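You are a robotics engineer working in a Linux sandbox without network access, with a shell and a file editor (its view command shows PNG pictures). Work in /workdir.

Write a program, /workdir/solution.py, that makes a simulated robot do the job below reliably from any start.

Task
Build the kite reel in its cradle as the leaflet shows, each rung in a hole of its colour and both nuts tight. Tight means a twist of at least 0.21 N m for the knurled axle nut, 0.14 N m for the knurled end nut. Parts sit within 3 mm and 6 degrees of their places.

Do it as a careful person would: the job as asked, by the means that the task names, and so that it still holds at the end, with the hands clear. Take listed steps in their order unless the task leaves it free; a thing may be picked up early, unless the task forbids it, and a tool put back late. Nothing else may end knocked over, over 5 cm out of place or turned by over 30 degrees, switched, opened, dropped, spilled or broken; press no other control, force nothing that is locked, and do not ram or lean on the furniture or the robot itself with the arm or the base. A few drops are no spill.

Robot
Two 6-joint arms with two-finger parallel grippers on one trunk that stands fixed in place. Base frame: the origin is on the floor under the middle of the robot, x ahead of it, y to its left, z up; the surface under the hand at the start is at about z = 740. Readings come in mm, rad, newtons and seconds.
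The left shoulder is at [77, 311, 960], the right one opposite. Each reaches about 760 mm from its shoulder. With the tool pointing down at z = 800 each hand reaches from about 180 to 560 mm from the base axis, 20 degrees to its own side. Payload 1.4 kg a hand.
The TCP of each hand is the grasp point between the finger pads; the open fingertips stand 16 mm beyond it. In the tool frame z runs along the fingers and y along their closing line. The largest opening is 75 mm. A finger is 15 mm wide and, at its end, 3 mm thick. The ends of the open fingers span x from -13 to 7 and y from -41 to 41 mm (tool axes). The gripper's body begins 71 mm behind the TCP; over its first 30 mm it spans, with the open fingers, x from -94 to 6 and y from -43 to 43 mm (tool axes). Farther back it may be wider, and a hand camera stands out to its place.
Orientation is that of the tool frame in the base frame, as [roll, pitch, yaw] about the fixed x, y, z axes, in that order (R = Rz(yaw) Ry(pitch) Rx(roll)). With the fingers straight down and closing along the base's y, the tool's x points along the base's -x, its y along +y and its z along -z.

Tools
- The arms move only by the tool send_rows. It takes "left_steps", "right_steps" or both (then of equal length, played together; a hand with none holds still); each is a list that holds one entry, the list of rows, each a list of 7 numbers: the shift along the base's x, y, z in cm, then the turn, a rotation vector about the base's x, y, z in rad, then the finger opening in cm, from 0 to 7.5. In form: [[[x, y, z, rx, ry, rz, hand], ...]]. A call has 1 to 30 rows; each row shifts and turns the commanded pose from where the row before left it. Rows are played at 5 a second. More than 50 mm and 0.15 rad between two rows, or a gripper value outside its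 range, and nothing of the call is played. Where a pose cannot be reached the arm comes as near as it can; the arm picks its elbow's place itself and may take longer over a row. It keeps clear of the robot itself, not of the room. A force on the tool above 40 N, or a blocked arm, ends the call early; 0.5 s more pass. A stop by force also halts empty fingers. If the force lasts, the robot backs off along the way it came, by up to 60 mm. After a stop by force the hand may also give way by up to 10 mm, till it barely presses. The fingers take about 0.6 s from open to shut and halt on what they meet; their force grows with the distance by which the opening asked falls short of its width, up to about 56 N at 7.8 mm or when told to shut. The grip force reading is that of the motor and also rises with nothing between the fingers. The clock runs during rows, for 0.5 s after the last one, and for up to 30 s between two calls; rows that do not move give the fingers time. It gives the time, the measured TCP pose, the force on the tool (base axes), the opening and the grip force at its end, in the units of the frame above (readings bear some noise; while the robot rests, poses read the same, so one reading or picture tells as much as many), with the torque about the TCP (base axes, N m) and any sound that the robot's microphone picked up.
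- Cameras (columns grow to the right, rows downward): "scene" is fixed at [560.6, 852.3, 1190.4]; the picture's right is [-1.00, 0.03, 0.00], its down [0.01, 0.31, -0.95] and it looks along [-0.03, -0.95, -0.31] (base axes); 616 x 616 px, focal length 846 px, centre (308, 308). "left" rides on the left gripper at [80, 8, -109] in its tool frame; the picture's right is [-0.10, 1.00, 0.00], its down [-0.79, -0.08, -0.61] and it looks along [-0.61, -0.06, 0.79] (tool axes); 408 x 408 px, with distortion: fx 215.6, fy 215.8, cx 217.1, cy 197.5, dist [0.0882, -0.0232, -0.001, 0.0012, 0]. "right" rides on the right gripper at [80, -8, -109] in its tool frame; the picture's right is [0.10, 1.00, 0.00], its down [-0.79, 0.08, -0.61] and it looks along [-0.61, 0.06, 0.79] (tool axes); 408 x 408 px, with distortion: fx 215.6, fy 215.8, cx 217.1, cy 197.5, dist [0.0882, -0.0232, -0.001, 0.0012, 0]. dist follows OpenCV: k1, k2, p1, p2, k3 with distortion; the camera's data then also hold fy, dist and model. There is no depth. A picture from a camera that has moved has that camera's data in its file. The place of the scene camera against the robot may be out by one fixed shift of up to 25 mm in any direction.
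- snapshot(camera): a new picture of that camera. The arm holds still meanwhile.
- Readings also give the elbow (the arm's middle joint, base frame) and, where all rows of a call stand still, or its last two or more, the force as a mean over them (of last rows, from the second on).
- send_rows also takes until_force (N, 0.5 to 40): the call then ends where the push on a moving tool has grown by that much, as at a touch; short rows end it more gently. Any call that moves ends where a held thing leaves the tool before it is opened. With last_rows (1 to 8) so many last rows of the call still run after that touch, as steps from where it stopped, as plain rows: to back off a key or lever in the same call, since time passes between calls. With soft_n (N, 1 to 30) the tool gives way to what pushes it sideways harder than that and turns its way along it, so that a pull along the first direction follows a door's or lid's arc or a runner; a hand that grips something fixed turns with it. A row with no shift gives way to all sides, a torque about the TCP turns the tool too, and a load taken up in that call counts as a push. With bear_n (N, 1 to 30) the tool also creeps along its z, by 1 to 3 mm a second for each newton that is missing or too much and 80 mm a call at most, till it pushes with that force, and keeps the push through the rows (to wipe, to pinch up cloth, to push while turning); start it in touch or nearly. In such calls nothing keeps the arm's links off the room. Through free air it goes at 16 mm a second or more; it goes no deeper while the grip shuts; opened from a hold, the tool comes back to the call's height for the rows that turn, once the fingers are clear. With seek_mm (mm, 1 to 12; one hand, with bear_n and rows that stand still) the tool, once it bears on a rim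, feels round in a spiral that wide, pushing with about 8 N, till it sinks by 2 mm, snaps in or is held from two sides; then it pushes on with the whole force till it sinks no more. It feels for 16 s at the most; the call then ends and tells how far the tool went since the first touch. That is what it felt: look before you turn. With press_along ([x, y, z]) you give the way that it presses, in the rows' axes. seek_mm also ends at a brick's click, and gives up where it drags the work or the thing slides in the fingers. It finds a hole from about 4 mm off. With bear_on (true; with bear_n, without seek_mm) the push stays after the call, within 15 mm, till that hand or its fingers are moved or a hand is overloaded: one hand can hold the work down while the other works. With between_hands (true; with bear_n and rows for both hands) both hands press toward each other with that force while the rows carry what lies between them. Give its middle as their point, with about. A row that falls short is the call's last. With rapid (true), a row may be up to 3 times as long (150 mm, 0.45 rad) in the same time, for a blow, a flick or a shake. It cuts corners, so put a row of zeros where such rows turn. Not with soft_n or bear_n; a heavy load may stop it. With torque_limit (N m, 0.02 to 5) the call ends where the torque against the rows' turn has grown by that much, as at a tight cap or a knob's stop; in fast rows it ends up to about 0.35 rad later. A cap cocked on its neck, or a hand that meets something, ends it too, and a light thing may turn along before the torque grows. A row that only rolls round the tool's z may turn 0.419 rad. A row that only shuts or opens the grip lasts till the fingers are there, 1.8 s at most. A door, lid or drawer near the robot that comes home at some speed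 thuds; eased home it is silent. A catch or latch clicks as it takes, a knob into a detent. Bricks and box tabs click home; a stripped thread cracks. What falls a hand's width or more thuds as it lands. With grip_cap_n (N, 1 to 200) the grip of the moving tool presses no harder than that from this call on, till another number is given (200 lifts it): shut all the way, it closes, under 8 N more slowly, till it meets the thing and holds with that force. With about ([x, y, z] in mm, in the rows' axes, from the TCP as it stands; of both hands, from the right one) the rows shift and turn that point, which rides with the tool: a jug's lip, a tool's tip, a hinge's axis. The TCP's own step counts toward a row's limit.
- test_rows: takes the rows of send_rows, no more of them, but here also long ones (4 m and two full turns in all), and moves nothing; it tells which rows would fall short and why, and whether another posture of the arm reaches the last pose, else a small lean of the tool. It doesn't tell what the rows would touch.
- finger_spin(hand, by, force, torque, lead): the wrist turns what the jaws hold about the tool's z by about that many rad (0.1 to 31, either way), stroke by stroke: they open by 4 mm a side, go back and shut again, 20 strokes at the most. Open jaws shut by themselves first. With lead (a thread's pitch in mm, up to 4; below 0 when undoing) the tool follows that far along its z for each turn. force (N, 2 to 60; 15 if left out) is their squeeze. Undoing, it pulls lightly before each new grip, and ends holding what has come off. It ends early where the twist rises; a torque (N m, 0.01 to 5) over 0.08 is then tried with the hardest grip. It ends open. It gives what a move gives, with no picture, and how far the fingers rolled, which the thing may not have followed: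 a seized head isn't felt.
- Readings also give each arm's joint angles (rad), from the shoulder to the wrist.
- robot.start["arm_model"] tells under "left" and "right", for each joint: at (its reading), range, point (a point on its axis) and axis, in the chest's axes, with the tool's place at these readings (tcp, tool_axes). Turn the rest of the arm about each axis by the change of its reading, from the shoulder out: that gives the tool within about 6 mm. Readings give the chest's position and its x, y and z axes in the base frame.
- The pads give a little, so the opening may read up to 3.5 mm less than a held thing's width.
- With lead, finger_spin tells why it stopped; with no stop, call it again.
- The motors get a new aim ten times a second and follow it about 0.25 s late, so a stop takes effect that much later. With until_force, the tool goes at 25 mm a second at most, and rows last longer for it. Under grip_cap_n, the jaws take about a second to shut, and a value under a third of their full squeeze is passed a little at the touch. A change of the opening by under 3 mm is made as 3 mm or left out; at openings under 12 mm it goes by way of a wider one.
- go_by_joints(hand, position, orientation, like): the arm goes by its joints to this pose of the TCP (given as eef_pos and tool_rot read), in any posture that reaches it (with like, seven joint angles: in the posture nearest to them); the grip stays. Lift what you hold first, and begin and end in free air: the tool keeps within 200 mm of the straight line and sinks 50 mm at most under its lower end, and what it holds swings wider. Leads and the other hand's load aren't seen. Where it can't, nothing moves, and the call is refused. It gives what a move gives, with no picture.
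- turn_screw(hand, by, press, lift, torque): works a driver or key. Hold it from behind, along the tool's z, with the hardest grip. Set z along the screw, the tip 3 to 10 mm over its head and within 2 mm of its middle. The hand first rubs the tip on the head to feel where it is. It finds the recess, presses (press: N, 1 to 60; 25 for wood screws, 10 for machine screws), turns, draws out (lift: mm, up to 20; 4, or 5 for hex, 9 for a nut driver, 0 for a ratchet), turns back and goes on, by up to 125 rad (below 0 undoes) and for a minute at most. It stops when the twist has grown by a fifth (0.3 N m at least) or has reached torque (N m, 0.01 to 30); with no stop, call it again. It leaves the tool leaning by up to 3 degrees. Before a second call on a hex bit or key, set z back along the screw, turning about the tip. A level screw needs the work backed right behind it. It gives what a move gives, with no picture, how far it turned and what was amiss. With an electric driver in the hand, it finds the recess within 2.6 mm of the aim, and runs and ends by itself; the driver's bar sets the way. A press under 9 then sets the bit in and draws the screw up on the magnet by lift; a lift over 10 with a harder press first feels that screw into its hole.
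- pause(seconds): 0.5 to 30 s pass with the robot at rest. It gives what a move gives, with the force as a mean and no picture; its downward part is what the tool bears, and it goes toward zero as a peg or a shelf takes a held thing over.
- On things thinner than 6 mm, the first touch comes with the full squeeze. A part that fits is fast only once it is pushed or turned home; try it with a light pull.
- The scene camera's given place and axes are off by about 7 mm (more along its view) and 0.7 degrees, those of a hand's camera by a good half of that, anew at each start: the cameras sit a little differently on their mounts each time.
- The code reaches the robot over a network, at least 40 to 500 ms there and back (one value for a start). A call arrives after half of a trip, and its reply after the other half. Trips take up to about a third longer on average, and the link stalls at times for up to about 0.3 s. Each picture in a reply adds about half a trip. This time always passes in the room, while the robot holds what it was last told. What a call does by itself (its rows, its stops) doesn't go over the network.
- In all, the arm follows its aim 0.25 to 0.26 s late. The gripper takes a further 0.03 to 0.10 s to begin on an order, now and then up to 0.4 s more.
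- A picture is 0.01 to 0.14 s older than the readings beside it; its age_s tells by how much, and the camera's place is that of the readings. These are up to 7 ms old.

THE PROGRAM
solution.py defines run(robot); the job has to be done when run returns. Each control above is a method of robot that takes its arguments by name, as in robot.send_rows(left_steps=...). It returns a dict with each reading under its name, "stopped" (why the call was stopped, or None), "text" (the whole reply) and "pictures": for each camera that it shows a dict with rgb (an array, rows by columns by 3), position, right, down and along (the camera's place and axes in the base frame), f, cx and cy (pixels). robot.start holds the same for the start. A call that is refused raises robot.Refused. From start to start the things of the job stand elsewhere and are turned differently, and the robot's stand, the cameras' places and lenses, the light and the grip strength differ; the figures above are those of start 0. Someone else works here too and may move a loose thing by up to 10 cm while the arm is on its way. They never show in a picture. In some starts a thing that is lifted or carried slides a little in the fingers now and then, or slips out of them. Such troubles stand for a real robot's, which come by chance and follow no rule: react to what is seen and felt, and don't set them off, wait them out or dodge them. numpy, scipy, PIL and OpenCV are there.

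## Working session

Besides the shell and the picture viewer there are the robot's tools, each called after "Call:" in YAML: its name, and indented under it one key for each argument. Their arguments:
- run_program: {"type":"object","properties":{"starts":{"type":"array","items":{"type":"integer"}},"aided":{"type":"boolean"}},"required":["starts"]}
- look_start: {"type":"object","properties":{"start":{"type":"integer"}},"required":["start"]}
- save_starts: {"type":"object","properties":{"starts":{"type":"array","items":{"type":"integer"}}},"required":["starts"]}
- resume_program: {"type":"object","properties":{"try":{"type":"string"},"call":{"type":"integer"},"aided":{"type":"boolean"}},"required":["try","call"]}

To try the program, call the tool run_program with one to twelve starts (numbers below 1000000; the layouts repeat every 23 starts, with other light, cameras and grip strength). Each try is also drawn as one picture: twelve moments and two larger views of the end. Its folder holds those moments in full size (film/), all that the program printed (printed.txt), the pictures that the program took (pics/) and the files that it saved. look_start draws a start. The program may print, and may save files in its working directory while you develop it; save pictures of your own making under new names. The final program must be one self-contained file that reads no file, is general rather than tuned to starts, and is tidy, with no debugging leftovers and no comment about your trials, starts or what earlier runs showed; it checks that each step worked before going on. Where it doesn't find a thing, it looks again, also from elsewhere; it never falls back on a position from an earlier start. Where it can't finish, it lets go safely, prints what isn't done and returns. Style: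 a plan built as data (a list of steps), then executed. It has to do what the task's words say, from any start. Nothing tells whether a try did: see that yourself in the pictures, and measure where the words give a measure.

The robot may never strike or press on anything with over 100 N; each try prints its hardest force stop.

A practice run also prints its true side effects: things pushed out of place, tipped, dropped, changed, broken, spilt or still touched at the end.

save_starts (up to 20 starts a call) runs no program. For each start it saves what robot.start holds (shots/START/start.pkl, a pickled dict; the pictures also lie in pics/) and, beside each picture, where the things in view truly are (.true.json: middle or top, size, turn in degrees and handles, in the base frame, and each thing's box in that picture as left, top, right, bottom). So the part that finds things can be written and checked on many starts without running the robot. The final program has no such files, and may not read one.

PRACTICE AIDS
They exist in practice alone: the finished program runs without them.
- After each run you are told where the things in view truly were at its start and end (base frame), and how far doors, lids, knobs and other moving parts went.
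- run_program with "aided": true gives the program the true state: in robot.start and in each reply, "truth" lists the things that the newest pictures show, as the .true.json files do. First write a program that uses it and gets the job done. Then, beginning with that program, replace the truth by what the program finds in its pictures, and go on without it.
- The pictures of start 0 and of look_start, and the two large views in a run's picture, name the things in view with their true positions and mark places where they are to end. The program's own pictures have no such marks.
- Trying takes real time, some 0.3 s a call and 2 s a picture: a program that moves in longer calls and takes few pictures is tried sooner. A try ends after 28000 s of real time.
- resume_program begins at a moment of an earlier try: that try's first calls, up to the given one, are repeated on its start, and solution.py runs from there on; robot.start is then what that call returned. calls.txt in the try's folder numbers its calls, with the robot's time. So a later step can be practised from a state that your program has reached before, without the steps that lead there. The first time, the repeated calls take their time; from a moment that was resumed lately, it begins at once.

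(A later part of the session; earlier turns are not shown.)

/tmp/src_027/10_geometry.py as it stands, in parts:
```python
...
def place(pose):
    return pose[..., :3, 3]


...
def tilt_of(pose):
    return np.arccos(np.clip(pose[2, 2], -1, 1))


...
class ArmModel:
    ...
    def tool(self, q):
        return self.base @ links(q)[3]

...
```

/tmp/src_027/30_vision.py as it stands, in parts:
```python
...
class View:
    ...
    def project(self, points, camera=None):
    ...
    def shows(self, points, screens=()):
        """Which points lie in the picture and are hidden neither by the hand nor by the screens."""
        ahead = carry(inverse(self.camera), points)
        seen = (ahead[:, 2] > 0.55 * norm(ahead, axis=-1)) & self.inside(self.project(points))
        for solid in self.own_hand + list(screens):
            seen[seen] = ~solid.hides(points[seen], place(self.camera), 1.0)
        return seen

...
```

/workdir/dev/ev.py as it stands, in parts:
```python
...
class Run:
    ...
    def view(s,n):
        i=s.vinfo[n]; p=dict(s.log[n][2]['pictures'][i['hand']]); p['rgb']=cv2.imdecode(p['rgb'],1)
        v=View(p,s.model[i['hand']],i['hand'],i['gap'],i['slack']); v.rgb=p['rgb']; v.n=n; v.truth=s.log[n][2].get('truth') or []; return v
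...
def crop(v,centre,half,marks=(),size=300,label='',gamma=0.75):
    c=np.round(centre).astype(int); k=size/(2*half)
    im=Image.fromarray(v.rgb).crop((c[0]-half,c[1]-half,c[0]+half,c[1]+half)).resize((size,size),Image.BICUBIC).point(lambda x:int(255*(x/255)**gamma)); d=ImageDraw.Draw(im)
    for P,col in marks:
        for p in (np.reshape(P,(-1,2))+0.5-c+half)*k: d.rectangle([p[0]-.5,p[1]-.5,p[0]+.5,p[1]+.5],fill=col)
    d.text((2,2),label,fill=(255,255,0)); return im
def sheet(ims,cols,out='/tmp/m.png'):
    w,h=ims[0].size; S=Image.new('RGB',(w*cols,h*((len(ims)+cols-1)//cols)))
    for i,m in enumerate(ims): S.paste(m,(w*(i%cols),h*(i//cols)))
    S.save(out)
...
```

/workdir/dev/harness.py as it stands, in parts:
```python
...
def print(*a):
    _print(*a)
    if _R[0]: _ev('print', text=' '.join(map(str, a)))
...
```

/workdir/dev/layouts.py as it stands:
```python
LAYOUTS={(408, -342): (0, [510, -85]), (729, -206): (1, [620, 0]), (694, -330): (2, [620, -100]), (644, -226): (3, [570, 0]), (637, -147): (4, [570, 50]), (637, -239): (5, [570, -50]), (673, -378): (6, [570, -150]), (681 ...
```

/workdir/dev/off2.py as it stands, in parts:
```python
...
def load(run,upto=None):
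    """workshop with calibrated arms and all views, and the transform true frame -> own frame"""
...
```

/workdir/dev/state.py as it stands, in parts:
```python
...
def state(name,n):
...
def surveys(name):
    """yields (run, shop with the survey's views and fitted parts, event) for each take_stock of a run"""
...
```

```bash
cd /workdir; python - <<'E'
import pickle, numpy as np, glob
from scipy.spatial.transform import Rotation as R
np.set_printoptions(linewidth=200,suppress=True,precision=3)
for d in sorted(glob.glob('runs/02[4-7]*/log.pkl')):
    log=pickle.load(open(d,'rb'))
    for n,(name,kw,rep) in log.items():
        if 'seek_mm' in kw:
            h='right' if 'right_steps' in kw else 'left'
            m=n-1
            while h+'_eef_pos' not in log[m][2]: m-=1
            a=log[m][2]
            rv=(R.from_euler('xyz',rep[h+'_tool_rot'])*R.from_euler('xyz',a[h+'_tool_rot']).inv()).as_rotvec()
            txt=[l for l in rep.get('text','').split('\n') if not l.startswith(('left_','right_','chest','clock')) and 'joints allow' not in l]
            print(d[5:16],n,h[0],'dt%.1f'%(rep['clock']-a['clock']),np.subtract(rep[h+'_eef_pos'],a[h+'_eef_pos']).round(1),np.degrees(rv).round(1),np.array(a[h+'_joint angles']).round(2),rep[h+'_force'],str(rep['stopped'])[:150],txt[:1])
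E
```

```text
024_start39 123 r dt18.5 [  1.2  -0.9 -11.3] [ 2.8 -1.1  2. ] [ 0.4   1.34  0.    0.53  0.46  0.74 -0.64] [-4.0, -3.2, 7.5] None ['']
024_start39 151 r dt4.2 [ 1.   0.  -6.8] [ 1.5 -1.6  0.5] [ 0.46  0.88  0.    1.45 -0.2   1.31 -0.2 ] [-4.5, -3.3, 2.5] stopped in row 3 (right hand): it sank and bears again, or is held from two sides; the commanded pose is now the measured one ['the right tool went since the first touch: [0.6, 0.8, -6.0]']
024_start39 260 l dt18.2 [ -1.6  -1.1 -10.6] [-3.1 -6.6  0.6] [ 0.54  0.69  0.    1.82 -0.36  1.58  0.05] [-1.5, 1.8, 7.9] None ['']
024_start39 313 l dt3.8 [ 2.7 -0.5 -5.9] [-0.6 -1.3  0.2] [ 0.5   0.6   0.    1.99 -0.44  1.6   0.06] [-2.0, 0.7, 2.8] stopped in row 3 (left hand): it sank and bears again, or is held from two sides; the commanded pose is now the measured one ['the left tool went since the first touch: [1.4, -1.0, -5.4]']
024_start41 217 l dt5.0 [  0.7  -4.  -15.4] [-1.2 -1.2 -0.6] [ 0.48  1.21  0.    0.72  0.16  1.23 -0.14] [-1.5, 1.8, 0.8] stopped in row 3 (left hand): it sank and bears again, or is held from two sides; the commanded pose is now the measured one ['the left tool went since the first touch: [0.7, -2.7, -7.2]']
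024_start41 336 r dt18.1 [ -2.4  -4.1 -10.2] [ 3.6 -6.8  0.4] [ 0.46  0.71  0.    1.77 -0.39  1.62 -0.02] [-5.3, -2.0, 13.0] None ['']
024_start44 131 r dt18.0 [  0.4  -1.1 -10.2] [ 3.  -0.8  2. ] [ 0.12  1.17  0.    0.81  0.68  0.48 -1.13] [-4.2, -0.2, 6.7] None ['']
024_start44 364 r dt18.3 [ 2.3  0.8 -9.7] [ 2.  -4.8 -0.2] [ 0.43  0.48  0.    2.18 -0.6   1.58 -0.01] [3.3, 2.6, 2.2] None ['']
024_start46 166 l dt18.1 [-6.   0.9 -7.7] [-3.4 -6.7  0.3] [ 0.54  0.82  0.    1.56 -0.23  1.21 -0.25] [4.5, -2.5, 4.9] None ['']
024_start46 199 r dt4.4 [-0.4 -0.8 -7. ] [ 1.  -0.6  0.6] [ 0.18  0.57  0.    1.96 -0.32  0.91 -0.42] [-1.2, -0.4, 1.5] stopped in row 3 (right hand): it sank and bears again, or is held from two sides; the commanded pose is now the measured one ['the right tool went since the first touch: [0.1, -0.5, -5.8]']
024_start46 226 r dt3.8 [-0.3  0.2 -5.9] [-0.  -0.6 -0.4] [ 0.74  0.63  0.    1.84 -0.17  2.3   0.67] [-1.2, 0.9, 2.8] stopped in row 3 (right hand): it sank and bears again, or is held from two sides; the commanded pose is now the measured one ['the right tool went since the first touch: [-0.1, 0.0, -5.3]']
024_start49 124 l dt18.2 [ 0.9  1.4 -9.6] [-3.5 -0.7 -1.3] [ 0.31  1.2   0.    0.8   0.37  0.65 -0.69] [0.4, 0.5, 8.1] None ['']
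024_start51 190 r dt18.0 [ 0.1  0.2 -8.8] [ 1.8 -4.4 -0. ] [ 0.23  0.82  0.    1.56 -0.15  1.   -0.33] [1.4, 0.1, 6.7] None ['']
024_start51 269 r dt17.8 [-1.3 -4.5 -8.5] [ 4.3 -6.2  0.6] [ 0.54  0.66  0.    1.88 -0.42  1.56  0.06] [4.1, 3.3, 3.9] None ['']
024_start51 298 l dt18.0 [-1.9 -2.8 -9. ] [-3.3 -5.2  0.5] [ 0.69  0.83  0.    1.54 -0.27  1.61  0.06] [4.4, -0.5, 4.7] None ['']
024_start58 131 l dt3.9 [ 0.4 -1.5 -6.1] [-0.7  0.3 -0.2] [ 0.31  1.3   0.    0.57  0.57  0.6  -0.86] [-4.8, 2.5, 0.5] stopped in row 3 (left hand): it sank and bears again, or is held from two sides; the commanded pose is now the measured one ['the left tool went since the first touch: [0.5, -0.6, -4.1]']
024_start58 219 r dt3.8 [ 1.   1.  -6.1] [ 0.8 -1.7 -0.1] [ 0.46  0.69  0.    1.83 -0.41  1.6   0.01] [-3.1, -2.1, 2.1] stopped in row 3 (right hand): it sank and bears again, or is held from two sides; the commanded pose is now the measured one ['the right tool went since the first touch: [1.1, 0.7, -5.7]']
024_start59 155 r dt4.9 [-0.1 -1.  -6.2] [ 1.4 -0.7  0.6] [ 0.34  0.85  0.    1.48 -0.16  1.05 -0.38] [-0.2, -0.9, 1.3] stopped in row 3 (right hand): it sank and bears again, or is held from two sides; the commanded pose is now the measured one ['the right tool went since the first touch: [-0.2, -0.8, -5.9]']
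024_start59 217 r dt3.2 [ 3.5  1.3 -5.5] [ 0.7 -1.3 -0.1] [ 0.47  0.67  0.    1.83 -0.44  1.61  0.  ] [-1.3, -0.9, 2.4] stopped in row 3 (right hand): it sank and bears again, or is held from two sides; the commanded pose is now the measured one ['the right tool went since the first touch: [2.5, 1.1, -5.1]']
024_start59 248 l dt18.3 [ -1.8   1.4 -10.6] [-2.6 -6.   0.3] [ 0.44  0.69  0.    1.8  -0.38  1.52  0.04] [-5.3, 3.3, 11.1] None ['']
024_start59 282 r dt4.4 [ 1.3  1.2 -6.3] [ 1.4 -2.4  0.3] [ 0.5   0.6   0.    1.99 -0.52  1.48 -0.08] [-1.6, -1.1, 2.2] stopped in row 3 (right hand): it sank and bears again, or is held from two sides; the commanded pose is now the measured one ['the right tool went since the first touch: [1.6, 1.2, -6.1]']
024_start59 310 l dt18.2 [-1.3  1.9 -9.4] [-3.1 -5.9 -0.2] [ 0.46  0.63  0.    1.92 -0.43  1.41 -0.03] [-4.5, 1.4, 11.1] None ['']
024_start59 339 l dt18.2 [ 0.3 -2.6 -9.2] [-2.8 -5.1  0.6] [ 0.61  0.63  0.    1.91 -0.42  1.68  0.14] [0.4, 1.3, 7.9] None ['']
024_start61 157 r dt4.3 [ 0.7  2.2 -6.9] [ 1.3 -0.7  0.9] [ 0.34  0.96  0.    1.25 -0.12  1.16 -0.32] [-0.3, -0.4, 2.0] stopped in row 3 (right hand): it sank and bears again, or is held from two sides; the commanded pose is now the measured one ['the right tool went since the first touch: [1.2, 0.5, -5.6]']
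027_start71 239 r dt3.2 [ 0.3 -0.4 -6.3] [ 0.9 -0.7  0.4] [ 0.13  1.02  0.    1.34 -0.34  0.78 -0.32] [0.2, -1.2, 1.4] stopped in row 3 (right hand): it sank and bears again, or is held from two sides; the commanded pose is now the measured one ['the right tool went since the first touch: [0.1, -0.1, -5.6]']
027_start71 298 r dt5.7 [ 1.5 -0.4 -6.1] [ 1.  -1.   0.7] [ 0.13  0.94  0.    1.3  -0.    0.95 -0.42] [-1.0, -0.6, 0.5] stopped in row 3 (right hand): it sank and bears again, or is held from two sides; the commanded pose is now the measured one ['the right tool went since the first touch: [1.3, 1.1, -5.8]']
027_start71 386 r dt17.6 [-2.8 -4.3 -8.7] [ 3.6 -6.   0.7] [ 0.42  0.71  0.    1.76 -0.35  1.56  0.02] [5.5, 3.3, 3.3] None ['']
027_start73 279 r dt17.8 [ -0.2  -4.9 -11.1] [ 4.6 -5.5  2.2] [ 0.43  0.99  0.    1.24 -0.    1.17 -0.3 ] [1.6, 1.5, 7.2] None ['']
027_start73 313 l dt17.8 [ 5.1  0.6 -9.3] [-2.4 -4.3 -0.8] [ 0.39  0.65  0.    1.9  -0.42  1.66  0.08] [-4.0, -0.1, 7.7] None ['']
027_start73 371 r dt17.8 [  1.9  -3.9 -11.5] [ 5.  -5.3  0.8] [ 0.69  0.87  0.    1.47 -0.17  1.62 -0.01] [-3.4, -2.1, 10.9] None ['']
027_start75 217 l dt17.9 [ -1.7   1.  -10.3] [-3.7 -5.4  0. ] [ 0.57  1.28  0.    0.64  0.3   1.28 -0.13] [4.1, -3.3, 3.7] None ['']
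027_start75 275 r dt17.9 [-8.   1.9 -8.1] [ 2.6 -5.9 -1.8] [ 0.55  0.65  0.    1.84 -0.34  2.18  0.43] [4.6, -1.4, 4.3] None ['']
027_start75 336 r dt17.9 [ 1.3 -0.3 -9. ] [ 2.2 -5.7 -0.3] [ 0.44  0.48  0.    2.18 -0.62  1.73  0.08] [0.7, 0.1, 7.7] None ['']
027_start78 166 r dt3.2 [-0.2  0.9 -7.1] [1.4 0.  0.3] [ 0.22  1.1   0.    0.98  0.35  0.6  -0.85] [1.5, -0.1, 1.5] stopped in row 3 (right hand): it sank and bears again, or is held from two sides; the commanded pose is now the measured one ['the right tool went since the first touch: [0.3, -0.3, -5.4]']
027_start78 201 r dt17.8 [-4.3 -3.5 -9. ] [ 2.4 -6.9  2. ] [ 0.26  0.8   0.    1.59 -0.2   1.06 -0.4 ] [0.0, 0.5, 7.4] None ['']
027_start78 256 r dt18.0 [ 3.4  0.9 -9.2] [ 1.9 -4.   0.3] [ 0.38  0.64  0.    1.9  -0.43  1.61 -0.02] [-5.8, -1.0, 10.4] None ['']
027_start78 284 l dt3.7 [ 2.3 -0.1 -5.5] [-0.8 -1.4  0.2] [ 0.54  0.76  0.    1.68 -0.35  1.58 -0.03] [-2.0, 1.0, 2.2] stopped in row 3 (left hand): it sank and bears again, or is held from two sides; the commanded pose is now the measured one ['the left tool went since the first touch: [1.3, -0.8, -5.4]']
027_start79 186 l dt17.9 [-0.3  1.  -7.8] [-2.2 -4.7 -0.5] [ 0.32  1.05  0.    1.09  0.04  1.08 -0.41] [-0.7, -0.9, 6.5] None ['']
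027_start79 272 l dt17.9 [-3.2 -1.  -9.5] [-3.5 -6.5  0.3] [ 0.56  0.87  0.    1.48 -0.26  1.52 -0.12] [1.6, -0.7, 5.6] None ['']
027_start80 147 l dt18.3 [  1.5   4.1 -10.4] [-2.4 -2.  -3.5] [ 0.2   1.14  0.    1.01 -0.07  0.61 -0.51] [-0.2, -1.4, 8.3] None ['']
027_start80 228 l dt18.3 [-4.2 -2.9 -8.5] [-2.3 -6.7  0.2] [ 0.35  0.7   0.    1.75 -0.43  1.54 -0.01] [4.3, -0.5, 3.1] None ['']
027_start83 128 l dt17.7 [  1.5   4.4 -10. ] [-2.8 -2.4 -2. ] [ 0.31  1.21  0.    0.93 -0.14  0.82 -0.38] [-1.6, 1.8, 8.8] None ['']
027_start83 162 r dt4.0 [ 0.9 -1.6 -6. ] [ 1.  -1.4  0.7] [ 0.32  1.03  0.    1.13  0.01  1.09 -0.32] [-1.1, -1.0, 0.4] stopped in row 3 (right hand): it sank and bears again, or is held from two sides; the commanded pose is now the measured one ['the right tool went since the first touch: [0.0, 0.5, -5.6]']
027_start83 190 l dt17.8 [ 0.2  4.2 -9.3] [-3.9 -2.7 -1.9] [ 0.32  1.04  0.    1.11  0.04  1.06 -0.44] [-2.9, -0.1, 7.5] None ['']
027_start83 247 l dt3.4 [ 3.6 -1.9 -5.9] [-1.  -2.  -0.2] [ 0.43  0.81  0.    1.56 -0.3   1.58 -0.05] [-1.2, 0.7, 1.3] stopped in row 3 (left hand): it sank and bears again, or is held from two sides; the commanded pose is now the measured one ['the left tool went since the first touch: [2.6, -1.6, -5.7]']
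027_start83 300 l dt17.5 [-4.5  2.  -8.7] [-3.5 -7.5 -0.2] [ 0.45  0.72  0.    1.73 -0.38  1.46 -0.14] [-1.4, 1.0, 8.8] None ['']
027_start83 329 r dt17.8 [ -2.8   3.7 -10.6] [ 2.  -5.7 -1.2] [ 0.54  0.76  0.    1.68 -0.35  1.58  0.01] [-3.0, -4.5, 10.3] None ['']
027_start87 163 r dt3.2 [ 0.2  0.4 -6. ] [0.4 0.6 0.2] [ 0.15  0.93  0.    1.33 -0.04  0.99 -0.5 ] [-1.4, -0.6, 1.6] stopped in row 3 (right hand): it sank and bears again, or is held from two sides; the commanded pose is now the measured one ['the right tool went since the first touch: [0.4, 0.1, -5.3]']
027_start87 193 l dt17.8 [-1.1  3.9 -9.7] [-3.4 -4.9 -1.2] [ 0.48  1.21  0.    0.75  0.14  1.23 -0.13] [0.7, -1.5, 8.4] None ['']
027_start87 260 r dt4.8 [ 1.3 -1.8 -6.5] [-0.  -1.1 -0.3] [ 0.56  0.91  0.    1.36 -0.09  2.11  0.33] [-1.0, 0.6, 3.1] stopped in row 3 (right hand): it sank and bears again, or is held from two sides; the commanded pose is now the measured one ['the right tool went since the first touch: [0.7, -0.5, -5.5]']
027_start87 290 r dt17.9 [-4.8 -4.2 -7.6] [ 3.  -5.9  0.9] [ 0.36  0.64  0.    1.9  -0.44  1.74  0.06] [6.2, 2.6, 2.7] None ['']
027_start88 184 r dt17.9 [ -2.   -4.7 -10.4] [ 3.5 -6.   1.4] [ 0.38  0.82  0.    1.67 -0.44  1.34 -0.  ] [-2.0, 0.6, 6.8] None ['']
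027_start88 212 l dt17.7 [-2.3 -1.3 -8.3] [-2.9 -6.5  0.1] [ 0.47  0.69  0.    1.81 -0.4   1.6  -0.03] [4.9, -1.4, 3.0] None ['']
027_start88 241 l dt17.9 [-1.2 -2.7 -8.3] [-0.3 -4.3  1.1] [0.76 0.97 0.   1.21 0.1  2.26 0.48] [-1.7, 0.5, 9.0] None ['']
027_start88 298 l dt17.9 [ 0.1 -2.5 -8.7] [-3.3 -4.4  0.5] [ 0.64  0.73  0.    1.72 -0.36  1.59 -0.03] [3.2, -1.3, 3.7] None ['']
027_start88 325 l dt17.8 [ 3.6 -1.2 -9.2] [-3.2 -3.6 -0.3] [ 0.59  0.63  0.    1.9  -0.43  1.56 -0.05] [-0.7, -0.1, 6.9] None ['']
027_start89 139 r dt4.5 [ 2.3  1.3 -6.6] [ 2.  -2.1  1.5] [ 0.31  1.22  0.    0.91 -0.07  0.9  -0.35] [-2.8, -0.3, 0.9] stopped in row 3 (right hand): it sank and bears again, or is held from two sides; the commanded pose is now the measured one ['the right tool went since the first touch: [0.7, 1.6, -6.0]']
027_start89 170 r dt3.9 [ 2.   0.6 -6.7] [ 1.6 -1.3  0.9] [ 0.32  1.1   0.    0.98  0.15  1.12 -0.36] [-1.4, 0.3, 2.1] stopped in row 3 (right hand): it sank and bears again, or is held from two sides; the commanded pose is now the measured one ['the right tool went since the first touch: [0.7, 0.7, -5.4]']
027_start89 228 r dt3.2 [ 3.5  2.  -5.8] [ 0.6 -1.3 -0. ] [ 0.42  0.86  0.    1.48 -0.19  1.58 -0.05] [-2.7, -1.1, 3.1] stopped in row 3 (right hand): it sank and bears again, or is held from two sides; the commanded pose is now the measured one ['the right tool went since the first touch: [2.2, 1.0, -5.3]']
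027_start89 285 l dt18.0 [ -1.3  -2.2 -12. ] [-3.2 -6.4  0.9] [ 0.57  0.88  0.    1.42 -0.15  1.59  0.07] [-4.0, 4.0, 10.0] None ['']
027_start90 126 r dt18.1 [-0.8  1.9 -9.8] [ 2.6 -0.8  0.8] [ 0.13  1.05  0.    1.06  0.4   0.52 -0.97] [-3.4, -1.3, 7.3] None ['']
027_start90 183 r dt6.1 [ 0.3  0.2 -6.5] [ 1.3 -1.2  0.9] [ 0.15  0.74  0.    1.69 -0.25  0.97 -0.44] [-0.1, -0.5, 1.3] stopped in row 3 (right hand): it sank and bears again, or is held from two sides; the commanded pose is now the measured one ['the right tool went since the first touch: [0.6, 1.1, -6.4]']
027_start90 248 r dt17.8 [-0.1 -3.2 -7.6] [ 2.2 -4.7  0.5] [ 0.28  0.58  0.    2.02 -0.52  1.52 -0.06] [4.4, 2.7, 2.8] None ['']
027_start90 332 r dt17.6 [  0.1  -2.9 -10. ] [ 2.7 -5.5  0.2] [ 0.44  0.48  0.    2.18 -0.6   1.58 -0.02] [-4.9, -2.2, 11.8] None ['']
027_start91 155 l dt3.4 [ 0.7  0.1 -6.2] [-1.1 -0.8 -0.5] [ 0.25  0.85  0.    1.48 -0.07  1.05 -0.36] [-1.7, 1.1, 1.4] stopped in row 3 (left hand): it sank and bears again, or is held from two sides; the commanded pose is now the measured one ['the left tool went since the first touch: [0.4, -0.4, -5.6]']
027_start91 249 r dt17.8 [  0.4  -4.9 -10.1] [ 4.8 -6.2  0.8] [ 0.51  0.8   0.    1.61 -0.24  1.54 -0.02] [3.6, 5.0, 2.7] None ['']
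027_start91 280 r dt17.7 [ 0.5  2.7 -9.6] [ 3.1 -5.5 -1. ] [ 0.68  0.86  0.    1.49 -0.19  1.6   0.02] [2.3, 0.7, 5.6] None ['']
027_start91 336 l dt17.6 [ 5.3 -0.8 -9.6] [-2.8 -3.1 -0.8] [ 0.49  0.61  0.    1.97 -0.42  1.56 -0.01] [-3.2, 1.1, 7.6] None ['']
```

```bash
cd /workdir; cat runs/027_start79/printed.txt | cut -c1-200; python dev/ev.py 027_start79 5 8; ls runs/027_start79 runs/027_start79/film; python - <<'E'
__name__='x'; exec(open('/workdir/dev/state.py').read())
for r,shop,e in surveys('027_start79'):
    print(e['n0'],e['n'],[(n,place(p).round(),round(np.degrees(tilt_of(p)))) for n,p,f in e['parts'] if 'rung' in n and not f])
E
```

```text
Could not fit the green rung in hole 7 yet: the green rung is no longer where it was.
Could not fit the green rung in hole 7 yet: no arm can bring the green rung to its place.
Could not fit the green rung in hole 7 yet: no arm can bring the green rung to its place.
Could not fit the green rung in hole 7 yet: no arm can bring the green rung to its place.
Could not fit the green rung in hole 7 yet: no arm can bring the green rung to its place.
Stopped: 5 tries to fit the green rung in hole 7 failed. Not done: fit the green rung in hole 7; fit the red rung in hole 0; fit the top cheek; fit the steel washer; fit the axle nut; tighten the axle
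calls 389 cpu 67 last step 7
5@224 red rung in hole 6: R0.46(1.5,-2.2,-0.6) R0.44(2.0,-1.1,0.4) |l gap12.7| L0.60/0.79 m1.5 t0/0 e(-0.4,-1.1,-1.4) v-0.4 W-0.4 L0.53/0.71 m0.1 t1/0 e(-0.1,0.5,-2.3) HOME S0.46(-3.0,1.0,-0.6) dz-0.6 t1
6@252 green rung in hole 1: R0.60(-1.7,-0.7,-0.0) R0.62(-1.8,-0.4,-0.4) |l gap12.7| L0.58/0.70 m1.2 t1/0 e(-0.8,-0.2,-0.5) v3.6 W-4.4 L0.49/0.34 m3.2 t2/4 e(-0.5,-2.6,-4.5) L0.61/0.33 m2.8 t1/4 e(-0.0,-2.8,-12.0) L0.50/0.33 m3.2 t2/4 e(-0.6,-2.5,-4.4) L0.54/0.33 m3.0 t1/4 e(0.1,-2.7,-15.9) L0.42/0.32 m4.8 t5/4 e(0.3,-3.2,-4.4) L0.55/0.34 m3.2 t5/4 e(0.2,-3.0,-5.0) L0.35/0.34 m8.7 t15/4 e(-1.6,-1.8,-4.3) L0.59/0.33 m3.4 t5/4 e(0.2,-2.9,-11.9) L0.32/0.33 m9.2 t17/4 e(-1.4,-1.8,-11.9) HOME S0.63(-0.5,-0.5,-0.1) dz-0.1 t0
7@280 green rung in hole 7: R0.08(15.0,-22.8,17.4) !!take@283:Lost('the green rung is no longer where it was') STOCK@311[] STOCK@337[] STOCK@363[] STOCK@389[]
runs/027_start79:
calls.txt
ckpt.pkl
ev.pkl
film
film.png
log.pkl
pics
printed.txt
solution.py

runs/027_start79/film:
00_0s.png
01_23s.png
02_64s.png
03_89s.png
04_135s.png
05_169s.png
06_240s.png
07_304s.png
08_434s.png
09_541s.png
10_718s.png
11_771s.png
66 66 [('red rung', array([552., 147., 782.]), 0), ('red rung', array([505., 139., 782.]), 0), ('red rung', array([538., 230., 782.]), 0), ('red rung', array([482., 264., 782.]), 0), ('green rung', array([545., 188., 782.]), 0), ('green rung', array([529., 272., 782.]), 0), ('green rung', array([497., 181., 782.]), 0), ('green rung', array([490., 222., 782.]), 0)]
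311 311 [('red rung', array([551., 147., 782.]), 0), ('green rung', array([531., 212., 764.]), 88)]
337 337 [('red rung', array([551., 147., 782.]), 0), ('green rung', array([530., 213., 767.]), 89)]
363 363 [('red rung', array([551., 147., 782.]), 0), ('green rung', array([530., 213., 767.]), 90)]
389 389 [('red rung', array([551., 147., 782.]), 0), ('green rung', array([530., 213., 767.]), 89)]
```

```bash
cd /workdir; python - <<'E'
__name__='x'; exec(open('/workdir/dev/state.py').read())
r=Run('027_start79')
ims=[]
for n in sorted(r.vinfo):
    v=r.view(n)
    T=[t for t in v.truth if t['name']=='green rung' and t['centre'][2]<800]
    if n>215 and n<312 and T: print(n,v.hand,[(t['centre'],t.get('tilt'),t.get('turn')) for t in T])
spot=np.array([530,213,767.])
for n in sorted(r.vinfo):
    v=r.view(n)
    if 225<n<312 and v.shows(spot[None])[0] and norm(place(v.camera)-spot)<380: ims.append(crop(v,v.project(spot),70,(),300,str(n)))
print(len(ims)); sheet(ims[:15],5)
E
```

```text
218 right [([524.0, 212.0, 764.0], 90, None), ([523.0, 270.0, 782.0], 0, None)]
219 left [([524.0, 212.0, 764.0], 90, None), ([523.0, 270.0, 782.0], 0, None)]
222 right [([524.0, 212.0, 764.0], 90, None), ([523.0, 270.0, 782.0], 0, None)]
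227 left [([524.0, 212.0, 764.0], 90, None), ([523.0, 270.0, 782.0], 0, None)]
231 left [([524.0, 212.0, 764.0], 90, None), ([523.0, 270.0, 782.0], 0, None)]
238 left [([523.0, 212.0, 764.0], 90, None), ([523.0, 270.0, 782.0], 0, None)]
239 right [([523.0, 212.0, 764.0], 90, None), ([523.0, 270.0, 782.0], 0, None)]
246 left [([523.0, 212.0, 764.0], 90, None), ([523.0, 270.0, 782.0], 0, None)]
247 right [([523.0, 212.0, 764.0], 90, None), ([523.0, 270.0, 782.0], 0, None)]
250 left [([523.0, 212.0, 764.0], 90, None), ([523.0, 270.0, 782.0], 0, None)]
255 left [([523.0, 212.0, 764.0], 90, None), ([523.0, 270.0, 782.0], 0, None)]
258 left [([523.0, 212.0, 764.0], 90, None), ([523.0, 270.0, 782.0], 0, None)]
264 left [([523.0, 212.0, 764.0], 90, None)]
265 right [([523.0, 212.0, 764.0], 90, None)]
274 left [([523.0, 212.0, 764.0], 90, None)]
275 right [([523.0, 212.0, 764.0], 90, None)]
278 left [([523.0, 212.0, 764.0], 90, None)]
283 left [([523.0, 212.0, 764.0], 90, None)]
286 right [([523.0, 212.0, 764.0], 90, None)]
288 right [([523.0, 212.0, 764.0], 90, None)]
290 right [([523.0, 212.0, 764.0], 90, None)]
292 right [([523.0, 212.0, 764.0], 90, None)]
294 right [([523.0, 212.0, 764.0], 90, None)]
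296 right [([523.0, 212.0, 764.0], 90, None)]
300 left [([523.0, 212.0, 764.0], 90, None)]
302 left [([523.0, 212.0, 764.0], 90, None)]
304 left [([523.0, 212.0, 764.0], 90, None)]
306 left [([523.0, 212.0, 764.0], 90, None)]
308 left [([523.0, 212.0, 764.0], 90, None)]
310 left [([523.0, 212.0, 764.0], 90, None)]
8
```

View /tmp/m.png

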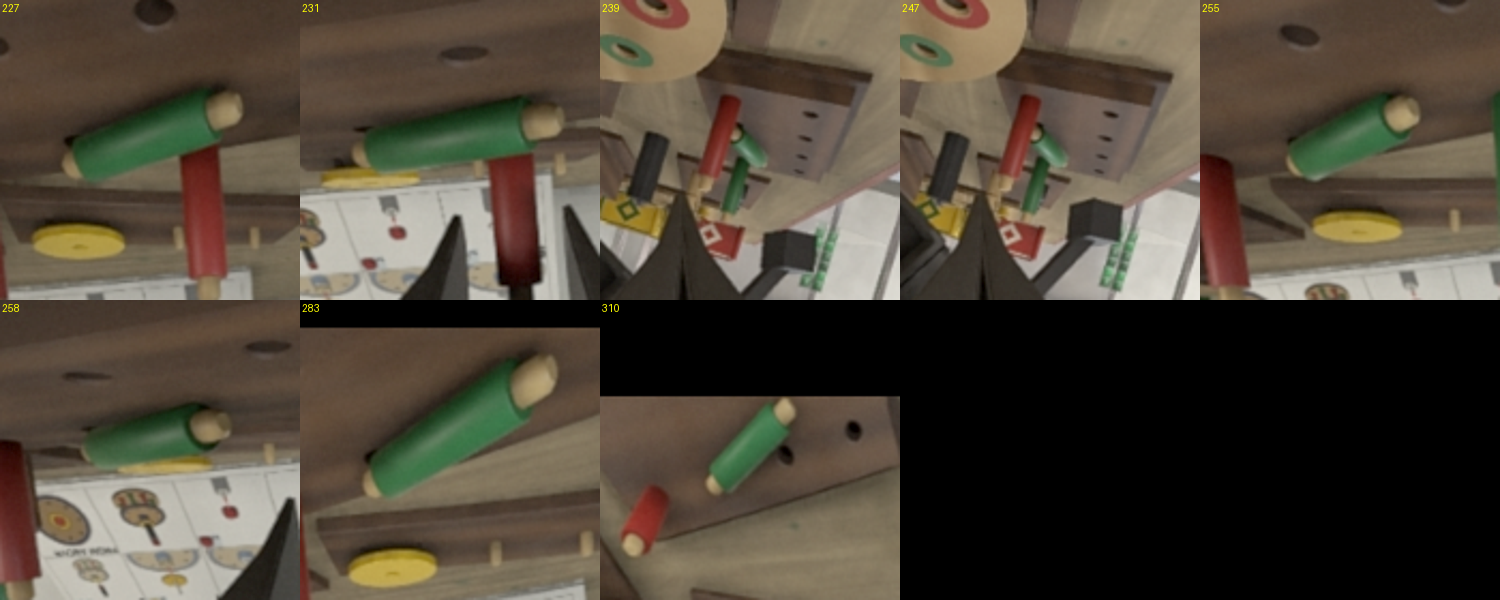

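```bash
cd /workdir; python - <<'E'
__name__='x'; exec(open('/workdir/dev/state.py').read())
r=Run('027_start79')
prev=None
for n in sorted(r.vinfo):
    T=[t for t in r.log[n][2].get('truth') or [] if t['name']=='green rung' and 150<t['centre'][1]<240 and t['centre'][0]>505]
    if 60<n<220 and T: print(n,[(t['centre'],t.get('tilt')) for t in T])
for e in r.ev:
    if e['what']=='take' and e['n']<230: print('take',e['n0'],e['n'],e['hand'],e['name'],place(e['pose']).round())
    if e['what']=='step' and e['n']<230: print('step',e['n'],e['name'])
E
```

```text
61 [([537.0, 188.0, 782.0], 0)]
63 [([537.0, 188.0, 782.0], 0)]
65 [([537.0, 188.0, 782.0], 0)]
69 [([537.0, 188.0, 782.0], 0)]
74 [([537.0, 188.0, 782.0], 0)]
76 [([537.0, 188.0, 782.0], 0)]
82 [([537.0, 188.0, 782.0], 0)]
83 [([537.0, 188.0, 782.0], 0)]
86 [([537.0, 188.0, 782.0], 0)]
87 [([537.0, 188.0, 782.0], 0)]
106 [([537.0, 188.0, 782.0], 0)]
107 [([537.0, 188.0, 782.0], 0)]
112 [([537.0, 188.0, 782.0], 0)]
115 [([537.0, 188.0, 782.0], 0)]
121 [([537.0, 188.0, 782.0], 0)]
122 [([537.0, 188.0, 782.0], 0)]
129 [([537.0, 188.0, 782.0], 0)]
130 [([537.0, 188.0, 782.0], 0)]
133 [([537.0, 188.0, 782.0], 0)]
139 [([537.0, 188.0, 782.0], 0)]
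142 [([537.0, 188.0, 782.0], 0)]
144 [([537.0, 188.0, 782.0], 0)]
152 [([537.0, 188.0, 782.0], 0)]
153 [([537.0, 188.0, 782.0], 0)]
160 [([537.0, 188.0, 782.0], 0)]
161 [([537.0, 188.0, 782.0], 0)]
164 [([537.0, 188.0, 782.0], 0)]
169 [([537.0, 188.0, 782.0], 0)]
172 [([537.0, 188.0, 782.0], 0)]
179 [([537.0, 188.0, 782.0], 0)]
180 [([537.0, 188.0, 782.0], 0)]
188 [([537.0, 188.0, 782.0], 0)]
189 [([537.0, 188.0, 782.0], 0)]
192 [([524.0, 212.0, 764.0], 90)]
197 [([524.0, 212.0, 764.0], 90)]
200 [([524.0, 212.0, 764.0], 90)]
203 [([524.0, 212.0, 764.0], 90)]
210 [([524.0, 212.0, 764.0], 90)]
211 [([524.0, 212.0, 764.0], 90)]
218 [([524.0, 212.0, 764.0], 90)]
219 [([524.0, 212.0, 764.0], 90)]
step 66 gather the far parts
step 66 fit the hub tube
take 66 78 left hub tube [774. 142. 763.]
step 109 fit the red rung in hole 4
take 109 117 left red rung [480. 264. 781.]
step 135 fit the green rung in hole 3
take 135 146 right green rung [495. 183. 784.]
step 166 fit the green rung in hole 5
take 166 174 left green rung [490. 222. 781.]
step 194 fit the red rung in hole 2
take 194 205 right red rung [504. 141. 784.]
step 224 fit the red rung in hole 6
```

```bash
cd /workdir; python - <<'E'
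__name__='x'; exec(open('/workdir/dev/state.py').read())
r=Run('027_start79')
np.set_printoptions(precision=2)
for n in range(184,195):
    name,kw,rep=r.log[n]
    print(n,name,{k:(np.array(v[0]).sum(0) if 'steps' in k else v) for k,v in kw.items()}, *( [place(r.tool(n,'left')).round(),place(r.tool(n,'right')).round(),rep['left_force'],rep['right_force']] if 'left_force' in rep else []), rep.get('text','')[-200:] if 'ound' in rep.get('text','') else '')
spot=np.array([540,195,775.])
ims=[]
for n in (179,180,188,189,192):
    v=r.view(n); ims.append(crop(v,[204,204],204,[(v.project(spot),(255,0,255))],408,str(n)))
sheet(ims,3)
E
```

```text
184 send_rows {'left_steps': array([-0. ,  0. , -0.4,  0. ,  0. , -0. ,  0. ])} [665.  39. 839.] [560.  22. 850.] [-2.5, 1.2, 2.7] [-0.4, -0.7, 1.2] 
185 send_rows {'left_steps': array([ 0.  , -0.  ,  0.45, -0.  , -0.  ,  0.  ,  0.  ])} [665.  39. 840.] [560.  22. 850.] [2.0, -0.7, 0.2] [0.0, -0.7, 0.4] 
186 send_rows {'left_steps': array([0., 0., 0., 0., 0., 0., 0.]), 'bear_n': 5, 'seek_mm': 4, 'press_along': [0, 0, -1]} [665.  40. 832.] [560.  22. 850.] [-0.7, -0.9, 6.5] [-0.1, -0.5, 0.3] 
187 send_rows {'left_steps': array([-0.  ,  0.  , -0.01,  0.  ,  0.  , -0.  ,  0.  ])} [665.  40. 832.] [560.  22. 850.] [-1.2, 0.3, 7.0] [-0.3, 0.2, -0.2] 
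188 snapshot {'camera': 'left'} 
189 snapshot {'camera': 'right'} 
190 send_rows {'left_steps': array([0.  , 0.  , 0.  , 0.  , 0.  , 0.  , 2.55])} [654.  47. 813.] [560.  22. 850.] [-3.1, 0.9, 2.0] [-0.7, -0.3, 0.4] 
191 send_rows {'left_steps': array([-3.02,  3.62,  3.57,  0.  ,  0.  ,  0.  , 15.3 ])} [621.  84. 845.] [560.  22. 850.] [1.2, -1.3, -0.7] [-0.1, -0.1, 0.0] 
192 snapshot {'camera': 'left'} 
193 send_rows {'right_steps': array([-29.63, -41.43,  18.06,   0.06,   0.61,  -1.02,   0.  ])} [621.  84. 845.] [ 267. -400. 1030.] [1.2, -0.6, 0.4] [0.5, 0.3, -0.3] 
194 send_rows {'left_steps': array([-34.71,  31.91,  18.11,   0.16,   0.75,   1.27,  58.65])} [ 278.  399. 1030.] [ 267. -400. 1030.] [0.7, 0.2, -0.3] [0.0, -0.8, -0.2] 
```

View /tmp/m.png

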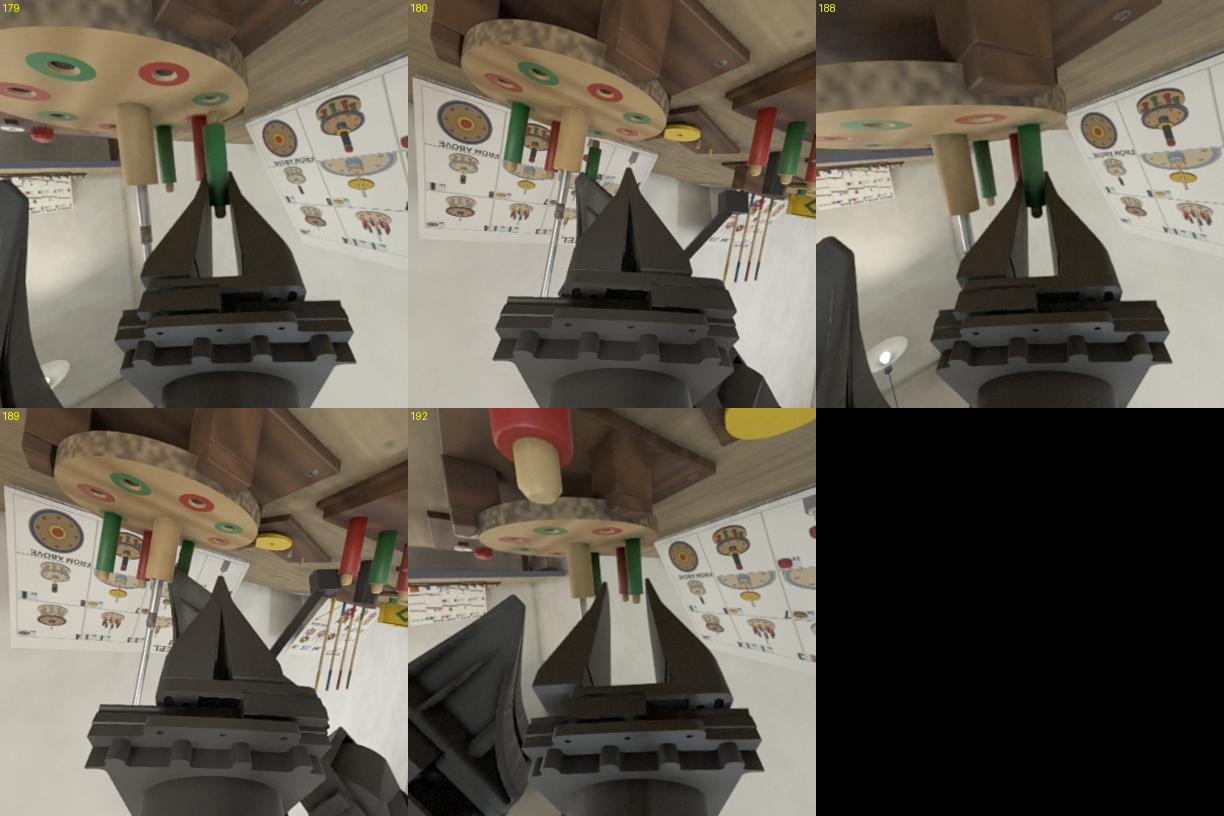

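```bash
cd /workdir; python - <<'E'
import pickle, numpy as np, glob
from scipy.spatial.transform import Rotation as R
np.set_printoptions(linewidth=200,suppress=True,precision=1)
def rot(a,b,h): return np.degrees((R.from_euler('xyz',b[h+'_tool_rot'])*R.from_euler('xyz',a[h+'_tool_rot']).inv()).magnitude())
for d in sorted(glob.glob('runs/02[7]*/log.pkl')):
    log=pickle.load(open(d,'rb'))
    for n,(name,kw,rep) in log.items():
        if 'seek_mm' in kw:
            h='right' if 'right_steps' in kw else 'left'
            out=''; a=rep; pre=log[n-1][2]
            for m in range(n+1,n+7):
                if m in log and h+'_steps' in log[m][1]:
                    b=log[m][2]; rows=np.array(log[m][1][h+'_steps'][0])
                    out+=' | cmd%s op%.0f -> %s r%.1f'%(10*rows[:,:3].sum(0),rows[-1,6]*10,np.subtract(b[h+'_eef_pos'],a[h+'_eef_pos']),rot(pre,b,h)); a=b
                    if rows[-1,6]>0: break
            print(d[5:16],n,'STOP' if rep['stopped'] else 'time','r%.1f'%rot(pre,rep,h),np.array(rep[h+'_force']),out)
E
```

```text
027_start71 239 STOP r1.2 [ 0.2 -1.2  1.4]  | cmd[-0. -0. -0.] op0 -> [ 0.1 -0.1 -0.1] r1.2 | cmd[0. 0. 0.] op26 -> [-0.3  0.  -0.9] r1.2
027_start71 298 STOP r1.6 [-1.  -0.6  0.5]  | cmd[-0. -0. -0.] op0 -> [ 0.  -0.1 -0.1] r1.6 | cmd[0. 0. 0.] op26 -> [ 0.7 -0.7 -0.2] r1.3
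027_start71 386 time r7.0 [5.5 3.3 3.3]  | cmd[-0. -0. -0.] op0 -> [ 0.  -0.1  0. ] r7.0 | cmd[0. 0. 0.] op26 -> [-14.8  -8.3 -21.1] r1.0
027_start73 279 time r7.5 [1.6 1.5 7.2]  | cmd[-0.  -0.  -0.1] op0 -> [0. 0. 0.] r7.5 | cmd[0. 0. 0.] op26 -> [-11.6 -12.9 -21.9] r1.2
027_start73 313 time r5.0 [-4.  -0.1  7.7]  | cmd[-0.1  0.  -0.1] op0 -> [-0.1  0.2 -0.3] r5.0 | cmd[0. 0. 0.] op26 -> [-10.1   6.9 -15.7] r0.6
027_start73 371 time r7.3 [-3.4 -2.1 10.9]  | cmd[-0.  -0.  -0.1] op0 -> [0.1 0.1 0. ] r7.3 | cmd[0. 0. 0.] op26 -> [-11.5 -11.4 -23.8] r2.0
027_start75 217 time r6.5 [ 4.1 -3.3  3.7]  | cmd[-0.1  0.  -0.1] op0 -> [ 0.   0.1 -0.2] r6.4 | cmd[0. 0. 0.] op26 -> [-13.7   9.5 -18.6] r0.8
027_start75 275 time r6.7 [ 4.6 -1.4  4.3]  | cmd[-0. -0. -0.] op0 -> [-0.1  0.   0. ] r6.7 | cmd[0. 0. 0.] op26 -> [-13.6  -1.1 -19.6] r0.8
027_start75 336 time r6.1 [0.7 0.1 7.7]  | cmd[-0. -0. -0.] op0 -> [ 0.  -0.1 -0.1] r6.1 | cmd[0. 0. 0.] op26 -> [1.  0.3 2.9] r6.6
027_start78 166 STOP r1.4 [ 1.5 -0.1  1.5]  | cmd[-0. -0. -0.] op0 -> [ 0.   0.  -0.1] r1.4 | cmd[0. 0. 0.] op26 -> [-0.1  0.  -0.9] r1.4
027_start78 201 time r7.6 [0.  0.5 7.4]  | cmd[-0. -0. -0.] op0 -> [-0.3  0.5 -0.1] r7.6 | cmd[0. 0. 0.] op26 -> [-13.2  -8.  -24.3] r1.4
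027_start78 256 time r4.4 [-5.8 -1.  10.4]  | cmd[-0. -0. -0.] op0 -> [-0.1 -0.2  0. ] r4.5 | cmd[0. 0. 0.] op26 -> [-10.3  -5.7 -18.1] r0.3
027_start78 284 STOP r1.6 [-2.   1.   2.2]  | cmd[-0.   0.  -0.1] op0 -> [-0.1  0.  -0.1] r1.6 | cmd[0. 0. 0.] op26 -> [ 0.1  0.1 -0.2] r1.6
027_start79 186 time r5.2 [-0.7 -0.9  6.5]  | cmd[-0.   0.  -0.1] op0 -> [0.1 0.  0. ] r5.2 | cmd[0. 0. 0.] op26 -> [-11.6   7.  -18.8] r0.4
027_start79 272 time r7.4 [ 1.6 -0.7  5.6]  | cmd[-0.   0.  -0.1] op0 -> [0. 0. 0.] r7.4 | cmd[0. 0. 0.] op26 -> [-14.2   8.1 -23.4] r1.4
027_start80 147 time r4.7 [-0.2 -1.4  8.3]  | cmd[-0.   0.  -0.1] op0 -> [-0.1 -0.1 -0.1] r4.7 | cmd[0. 0. 0.] op26 -> [  2.7   8.2 -17.5] r0.3
027_start80 228 time r7.1 [ 4.3 -0.5  3.1]  | cmd[-0.1  0.  -0.1] op0 -> [ 0.   0.1 -0.1] r7.1 | cmd[0. 0. 0.] op26 -> [1.5 0.  3.4] r7.9
027_start83 128 time r4.2 [-1.6  1.8  8.8]  | cmd[-0.   0.  -0.1] op0 -> [ 0.4  0.2 -0.3] r4.0 | cmd[0. 0. 0.] op26 -> [  0.2   8.6 -21.7] r0.7
027_start83 162 STOP r1.9 [-1.1 -1.   0.4]  | cmd[-0. -0. -0.] op0 -> [ 0.  -0.1 -0.1] r1.9 | cmd[0. 0. 0.] op26 -> [-0.4 -0.8 -1.2] r1.8
027_start83 190 time r5.1 [-2.9 -0.1  7.5]  | cmd[-0.   0.  -0.1] op0 -> [ 0.  -0.1 -0.1] r5.2 | cmd[0. 0. 0.] op26 -> [ -4.4  12.  -19.5] r0.4
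027_start83 247 STOP r2.2 [-1.2  0.7  1.3]  | cmd[-0.   0.  -0.1] op0 -> [0. 0. 0.] r2.2 | cmd[0. 0. 0.] op26 -> [ 0.  -0.1 -0.5] r2.2
027_start83 300 time r8.3 [-1.4  1.   8.8]  | cmd[-0.   0.  -0.1] op0 -> [ 0.   0.1 -0.1] r8.3 | cmd[0. 0. 0.] op26 -> [-14.2   6.5 -25.8] r1.9
027_start83 329 time r6.1 [-3.  -4.5 10.3]  | cmd[-0.  -0.  -0.1] op0 -> [ 0.3 -0.2  0.2] r6.1 | cmd[0. 0. 0.] op26 -> [-14.1  -3.4 -23.4] r0.9
027_start87 163 STOP r0.7 [-1.4 -0.6  1.6]  | cmd[-0.  -0.  -0.1] op0 -> [ 0.  -0.1 -0.1] r0.7 | cmd[0. 0. 0.] op26 -> [ 0.  -0.1 -0.6] r0.7
027_start87 193 time r6.1 [ 0.7 -1.5  8.4]  | cmd[-0.   0.  -0.1] op0 -> [-0.2  0.   0.4] r5.9 | cmd[0. 0. 0.] op26 -> [-10.9  10.3 -25. ] r0.2
027_start87 260 STOP r1.2 [-1.   0.6  3.1]  | cmd[-0.  -0.  -0.1] op0 -> [-0.1  0.1 -0.2] r1.2 | cmd[0. 0. 0.] op26 -> [-0.1  0.2  0. ] r1.2
027_start87 290 time r6.7 [6.2 2.6 2.7]  | cmd[-0.  -0.  -0.1] op0 -> [-0.1  0.  -0.2] r6.6 | cmd[0. 0. 0.] op26 -> [-17.1  -8.6 -24.4] r0.8
027_start88 184 time r7.1 [-2.   0.6  6.8]  | cmd[-0.  -0.  -0.1] op0 -> [0.1 0.  0.2] r7.1 | cmd[0. 0. 0.] op26 -> [-10.4  -8.1 -22.3] r1.6
027_start88 212 time r7.1 [ 4.9 -1.4  3. ]  | cmd[-0.   0.  -0.1] op0 -> [-0.1  0.  -0.2] r7.0 | cmd[0. 0. 0.] op26 -> [-16.6   7.1 -24.5] r0.7
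027_start88 241 time r4.5 [-1.7  0.5  9. ]  | cmd[-0.  0. -0.] op0 -> [-0.3 -1.  -0.3] r4.1 | cmd[0. 0. 0.] op26 -> [ -8.8  -0.7 -16. ] r0.5
027_start88 298 time r5.5 [ 3.2 -1.3  3.7]  | cmd[-0.   0.  -0.1] op0 -> [0.  0.  0.2] r5.5 | cmd[0. 0. 0.] op26 -> [-13.1   8.5 -20.1] r0.6
027_start88 325 time r4.8 [-0.7 -0.1  6.9]  | cmd[-0.   0.  -0.1] op0 -> [ 0.  -0.1  0. ] r4.8 | cmd[0. 0. 0.] op26 -> [ -9.4   9.1 -15.8] r0.5
027_start89 139 STOP r3.2 [-2.8 -0.3  0.9]  | cmd[-0.  -0.  -0.1] op0 -> [ 0.  -0.1 -0.1] r3.2 | cmd[0. 0. 0.] op26 -> [ 0.4  0.  -0.2] r3.0
027_start89 170 STOP r2.3 [-1.4  0.3  2.1]  | cmd[-0. -0. -0.] op0 -> [ 0.  -0.1 -0.1] r2.3 | cmd[0. 0. 0.] op26 -> [ 0.2 -1.6 -1.4] r1.8
027_start89 228 STOP r1.4 [-2.7 -1.1  3.1]  | cmd[-0.  -0.  -0.1] op0 -> [-0.1  0.2 -0.4] r1.3 | cmd[0. 0. 0.] op26 -> [ 0.  -0.2 -0.4] r1.3
027_start89 285 time r7.2 [-4.  4. 10.]  | cmd[-0.   0.  -0.1] op0 -> [0. 0. 0.] r7.2 | cmd[0. 0. 0.] op26 -> [-14.8   6.2 -23.3] r1.6
027_start90 126 time r2.8 [-3.4 -1.3  7.3]  | cmd[-0. -0. -0.] op0 -> [0.1 0.  0.1] r2.8 | cmd[0. 0. 0.] op26 -> [  0.4  -3.1 -10.6] r0.4
027_start90 183 STOP r1.9 [-0.1 -0.5  1.3]  | cmd[-0. -0. -0.] op0 -> [ 0.   0.  -0.1] r1.9 | cmd[0. 0. 0.] op26 -> [-0.1 -0.4 -0.7] r1.9
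027_start90 248 time r5.2 [4.4 2.7 2.8]  | cmd[-0. -0. -0.] op0 -> [-0.1  0.   0.2] r5.2 | cmd[0. 0. 0.] op26 -> [-13.4  -6.5 -20.1] r0.4
027_start90 332 time r6.1 [-4.9 -2.2 11.8]  | cmd[-0. -0. -0.] op0 -> [0. 0. 0.] r6.1 | cmd[0. 0. 0.] op26 -> [-13.2  -6.9 -23.1] r0.5
027_start91 155 STOP r1.5 [-1.7  1.1  1.4]  | cmd[-0.  0. -0.] op0 -> [ 0.   0.  -0.1] r1.5 | cmd[0. 0. 0.] op26 -> [ 0.3  0.7 -1.2] r1.5
027_start91 249 time r7.9 [3.6 5.  2.7]  | cmd[-0. -0. -0.] op0 -> [ 0.   0.  -0.1] r7.9 | cmd[0. 0. 0.] op26 -> [-15.8 -12.6 -23.8] r1.4
027_start91 280 time r6.4 [2.3 0.7 5.6]  | cmd[-0. -0. -0.] op0 -> [-0.1  0.   0. ] r6.4 | cmd[0. 0. 0.] op26 -> [-15.5  -8.5 -21.9] r0.5
027_start91 336 time r4.3 [-3.2  1.1  7.6]  | cmd[-0.  0. -0.] op0 -> [0.1 0.2 0.2] r4.2 | cmd[0. 0. 0.] op26 -> [ -8.5   6.8 -12.6] r0.6
```

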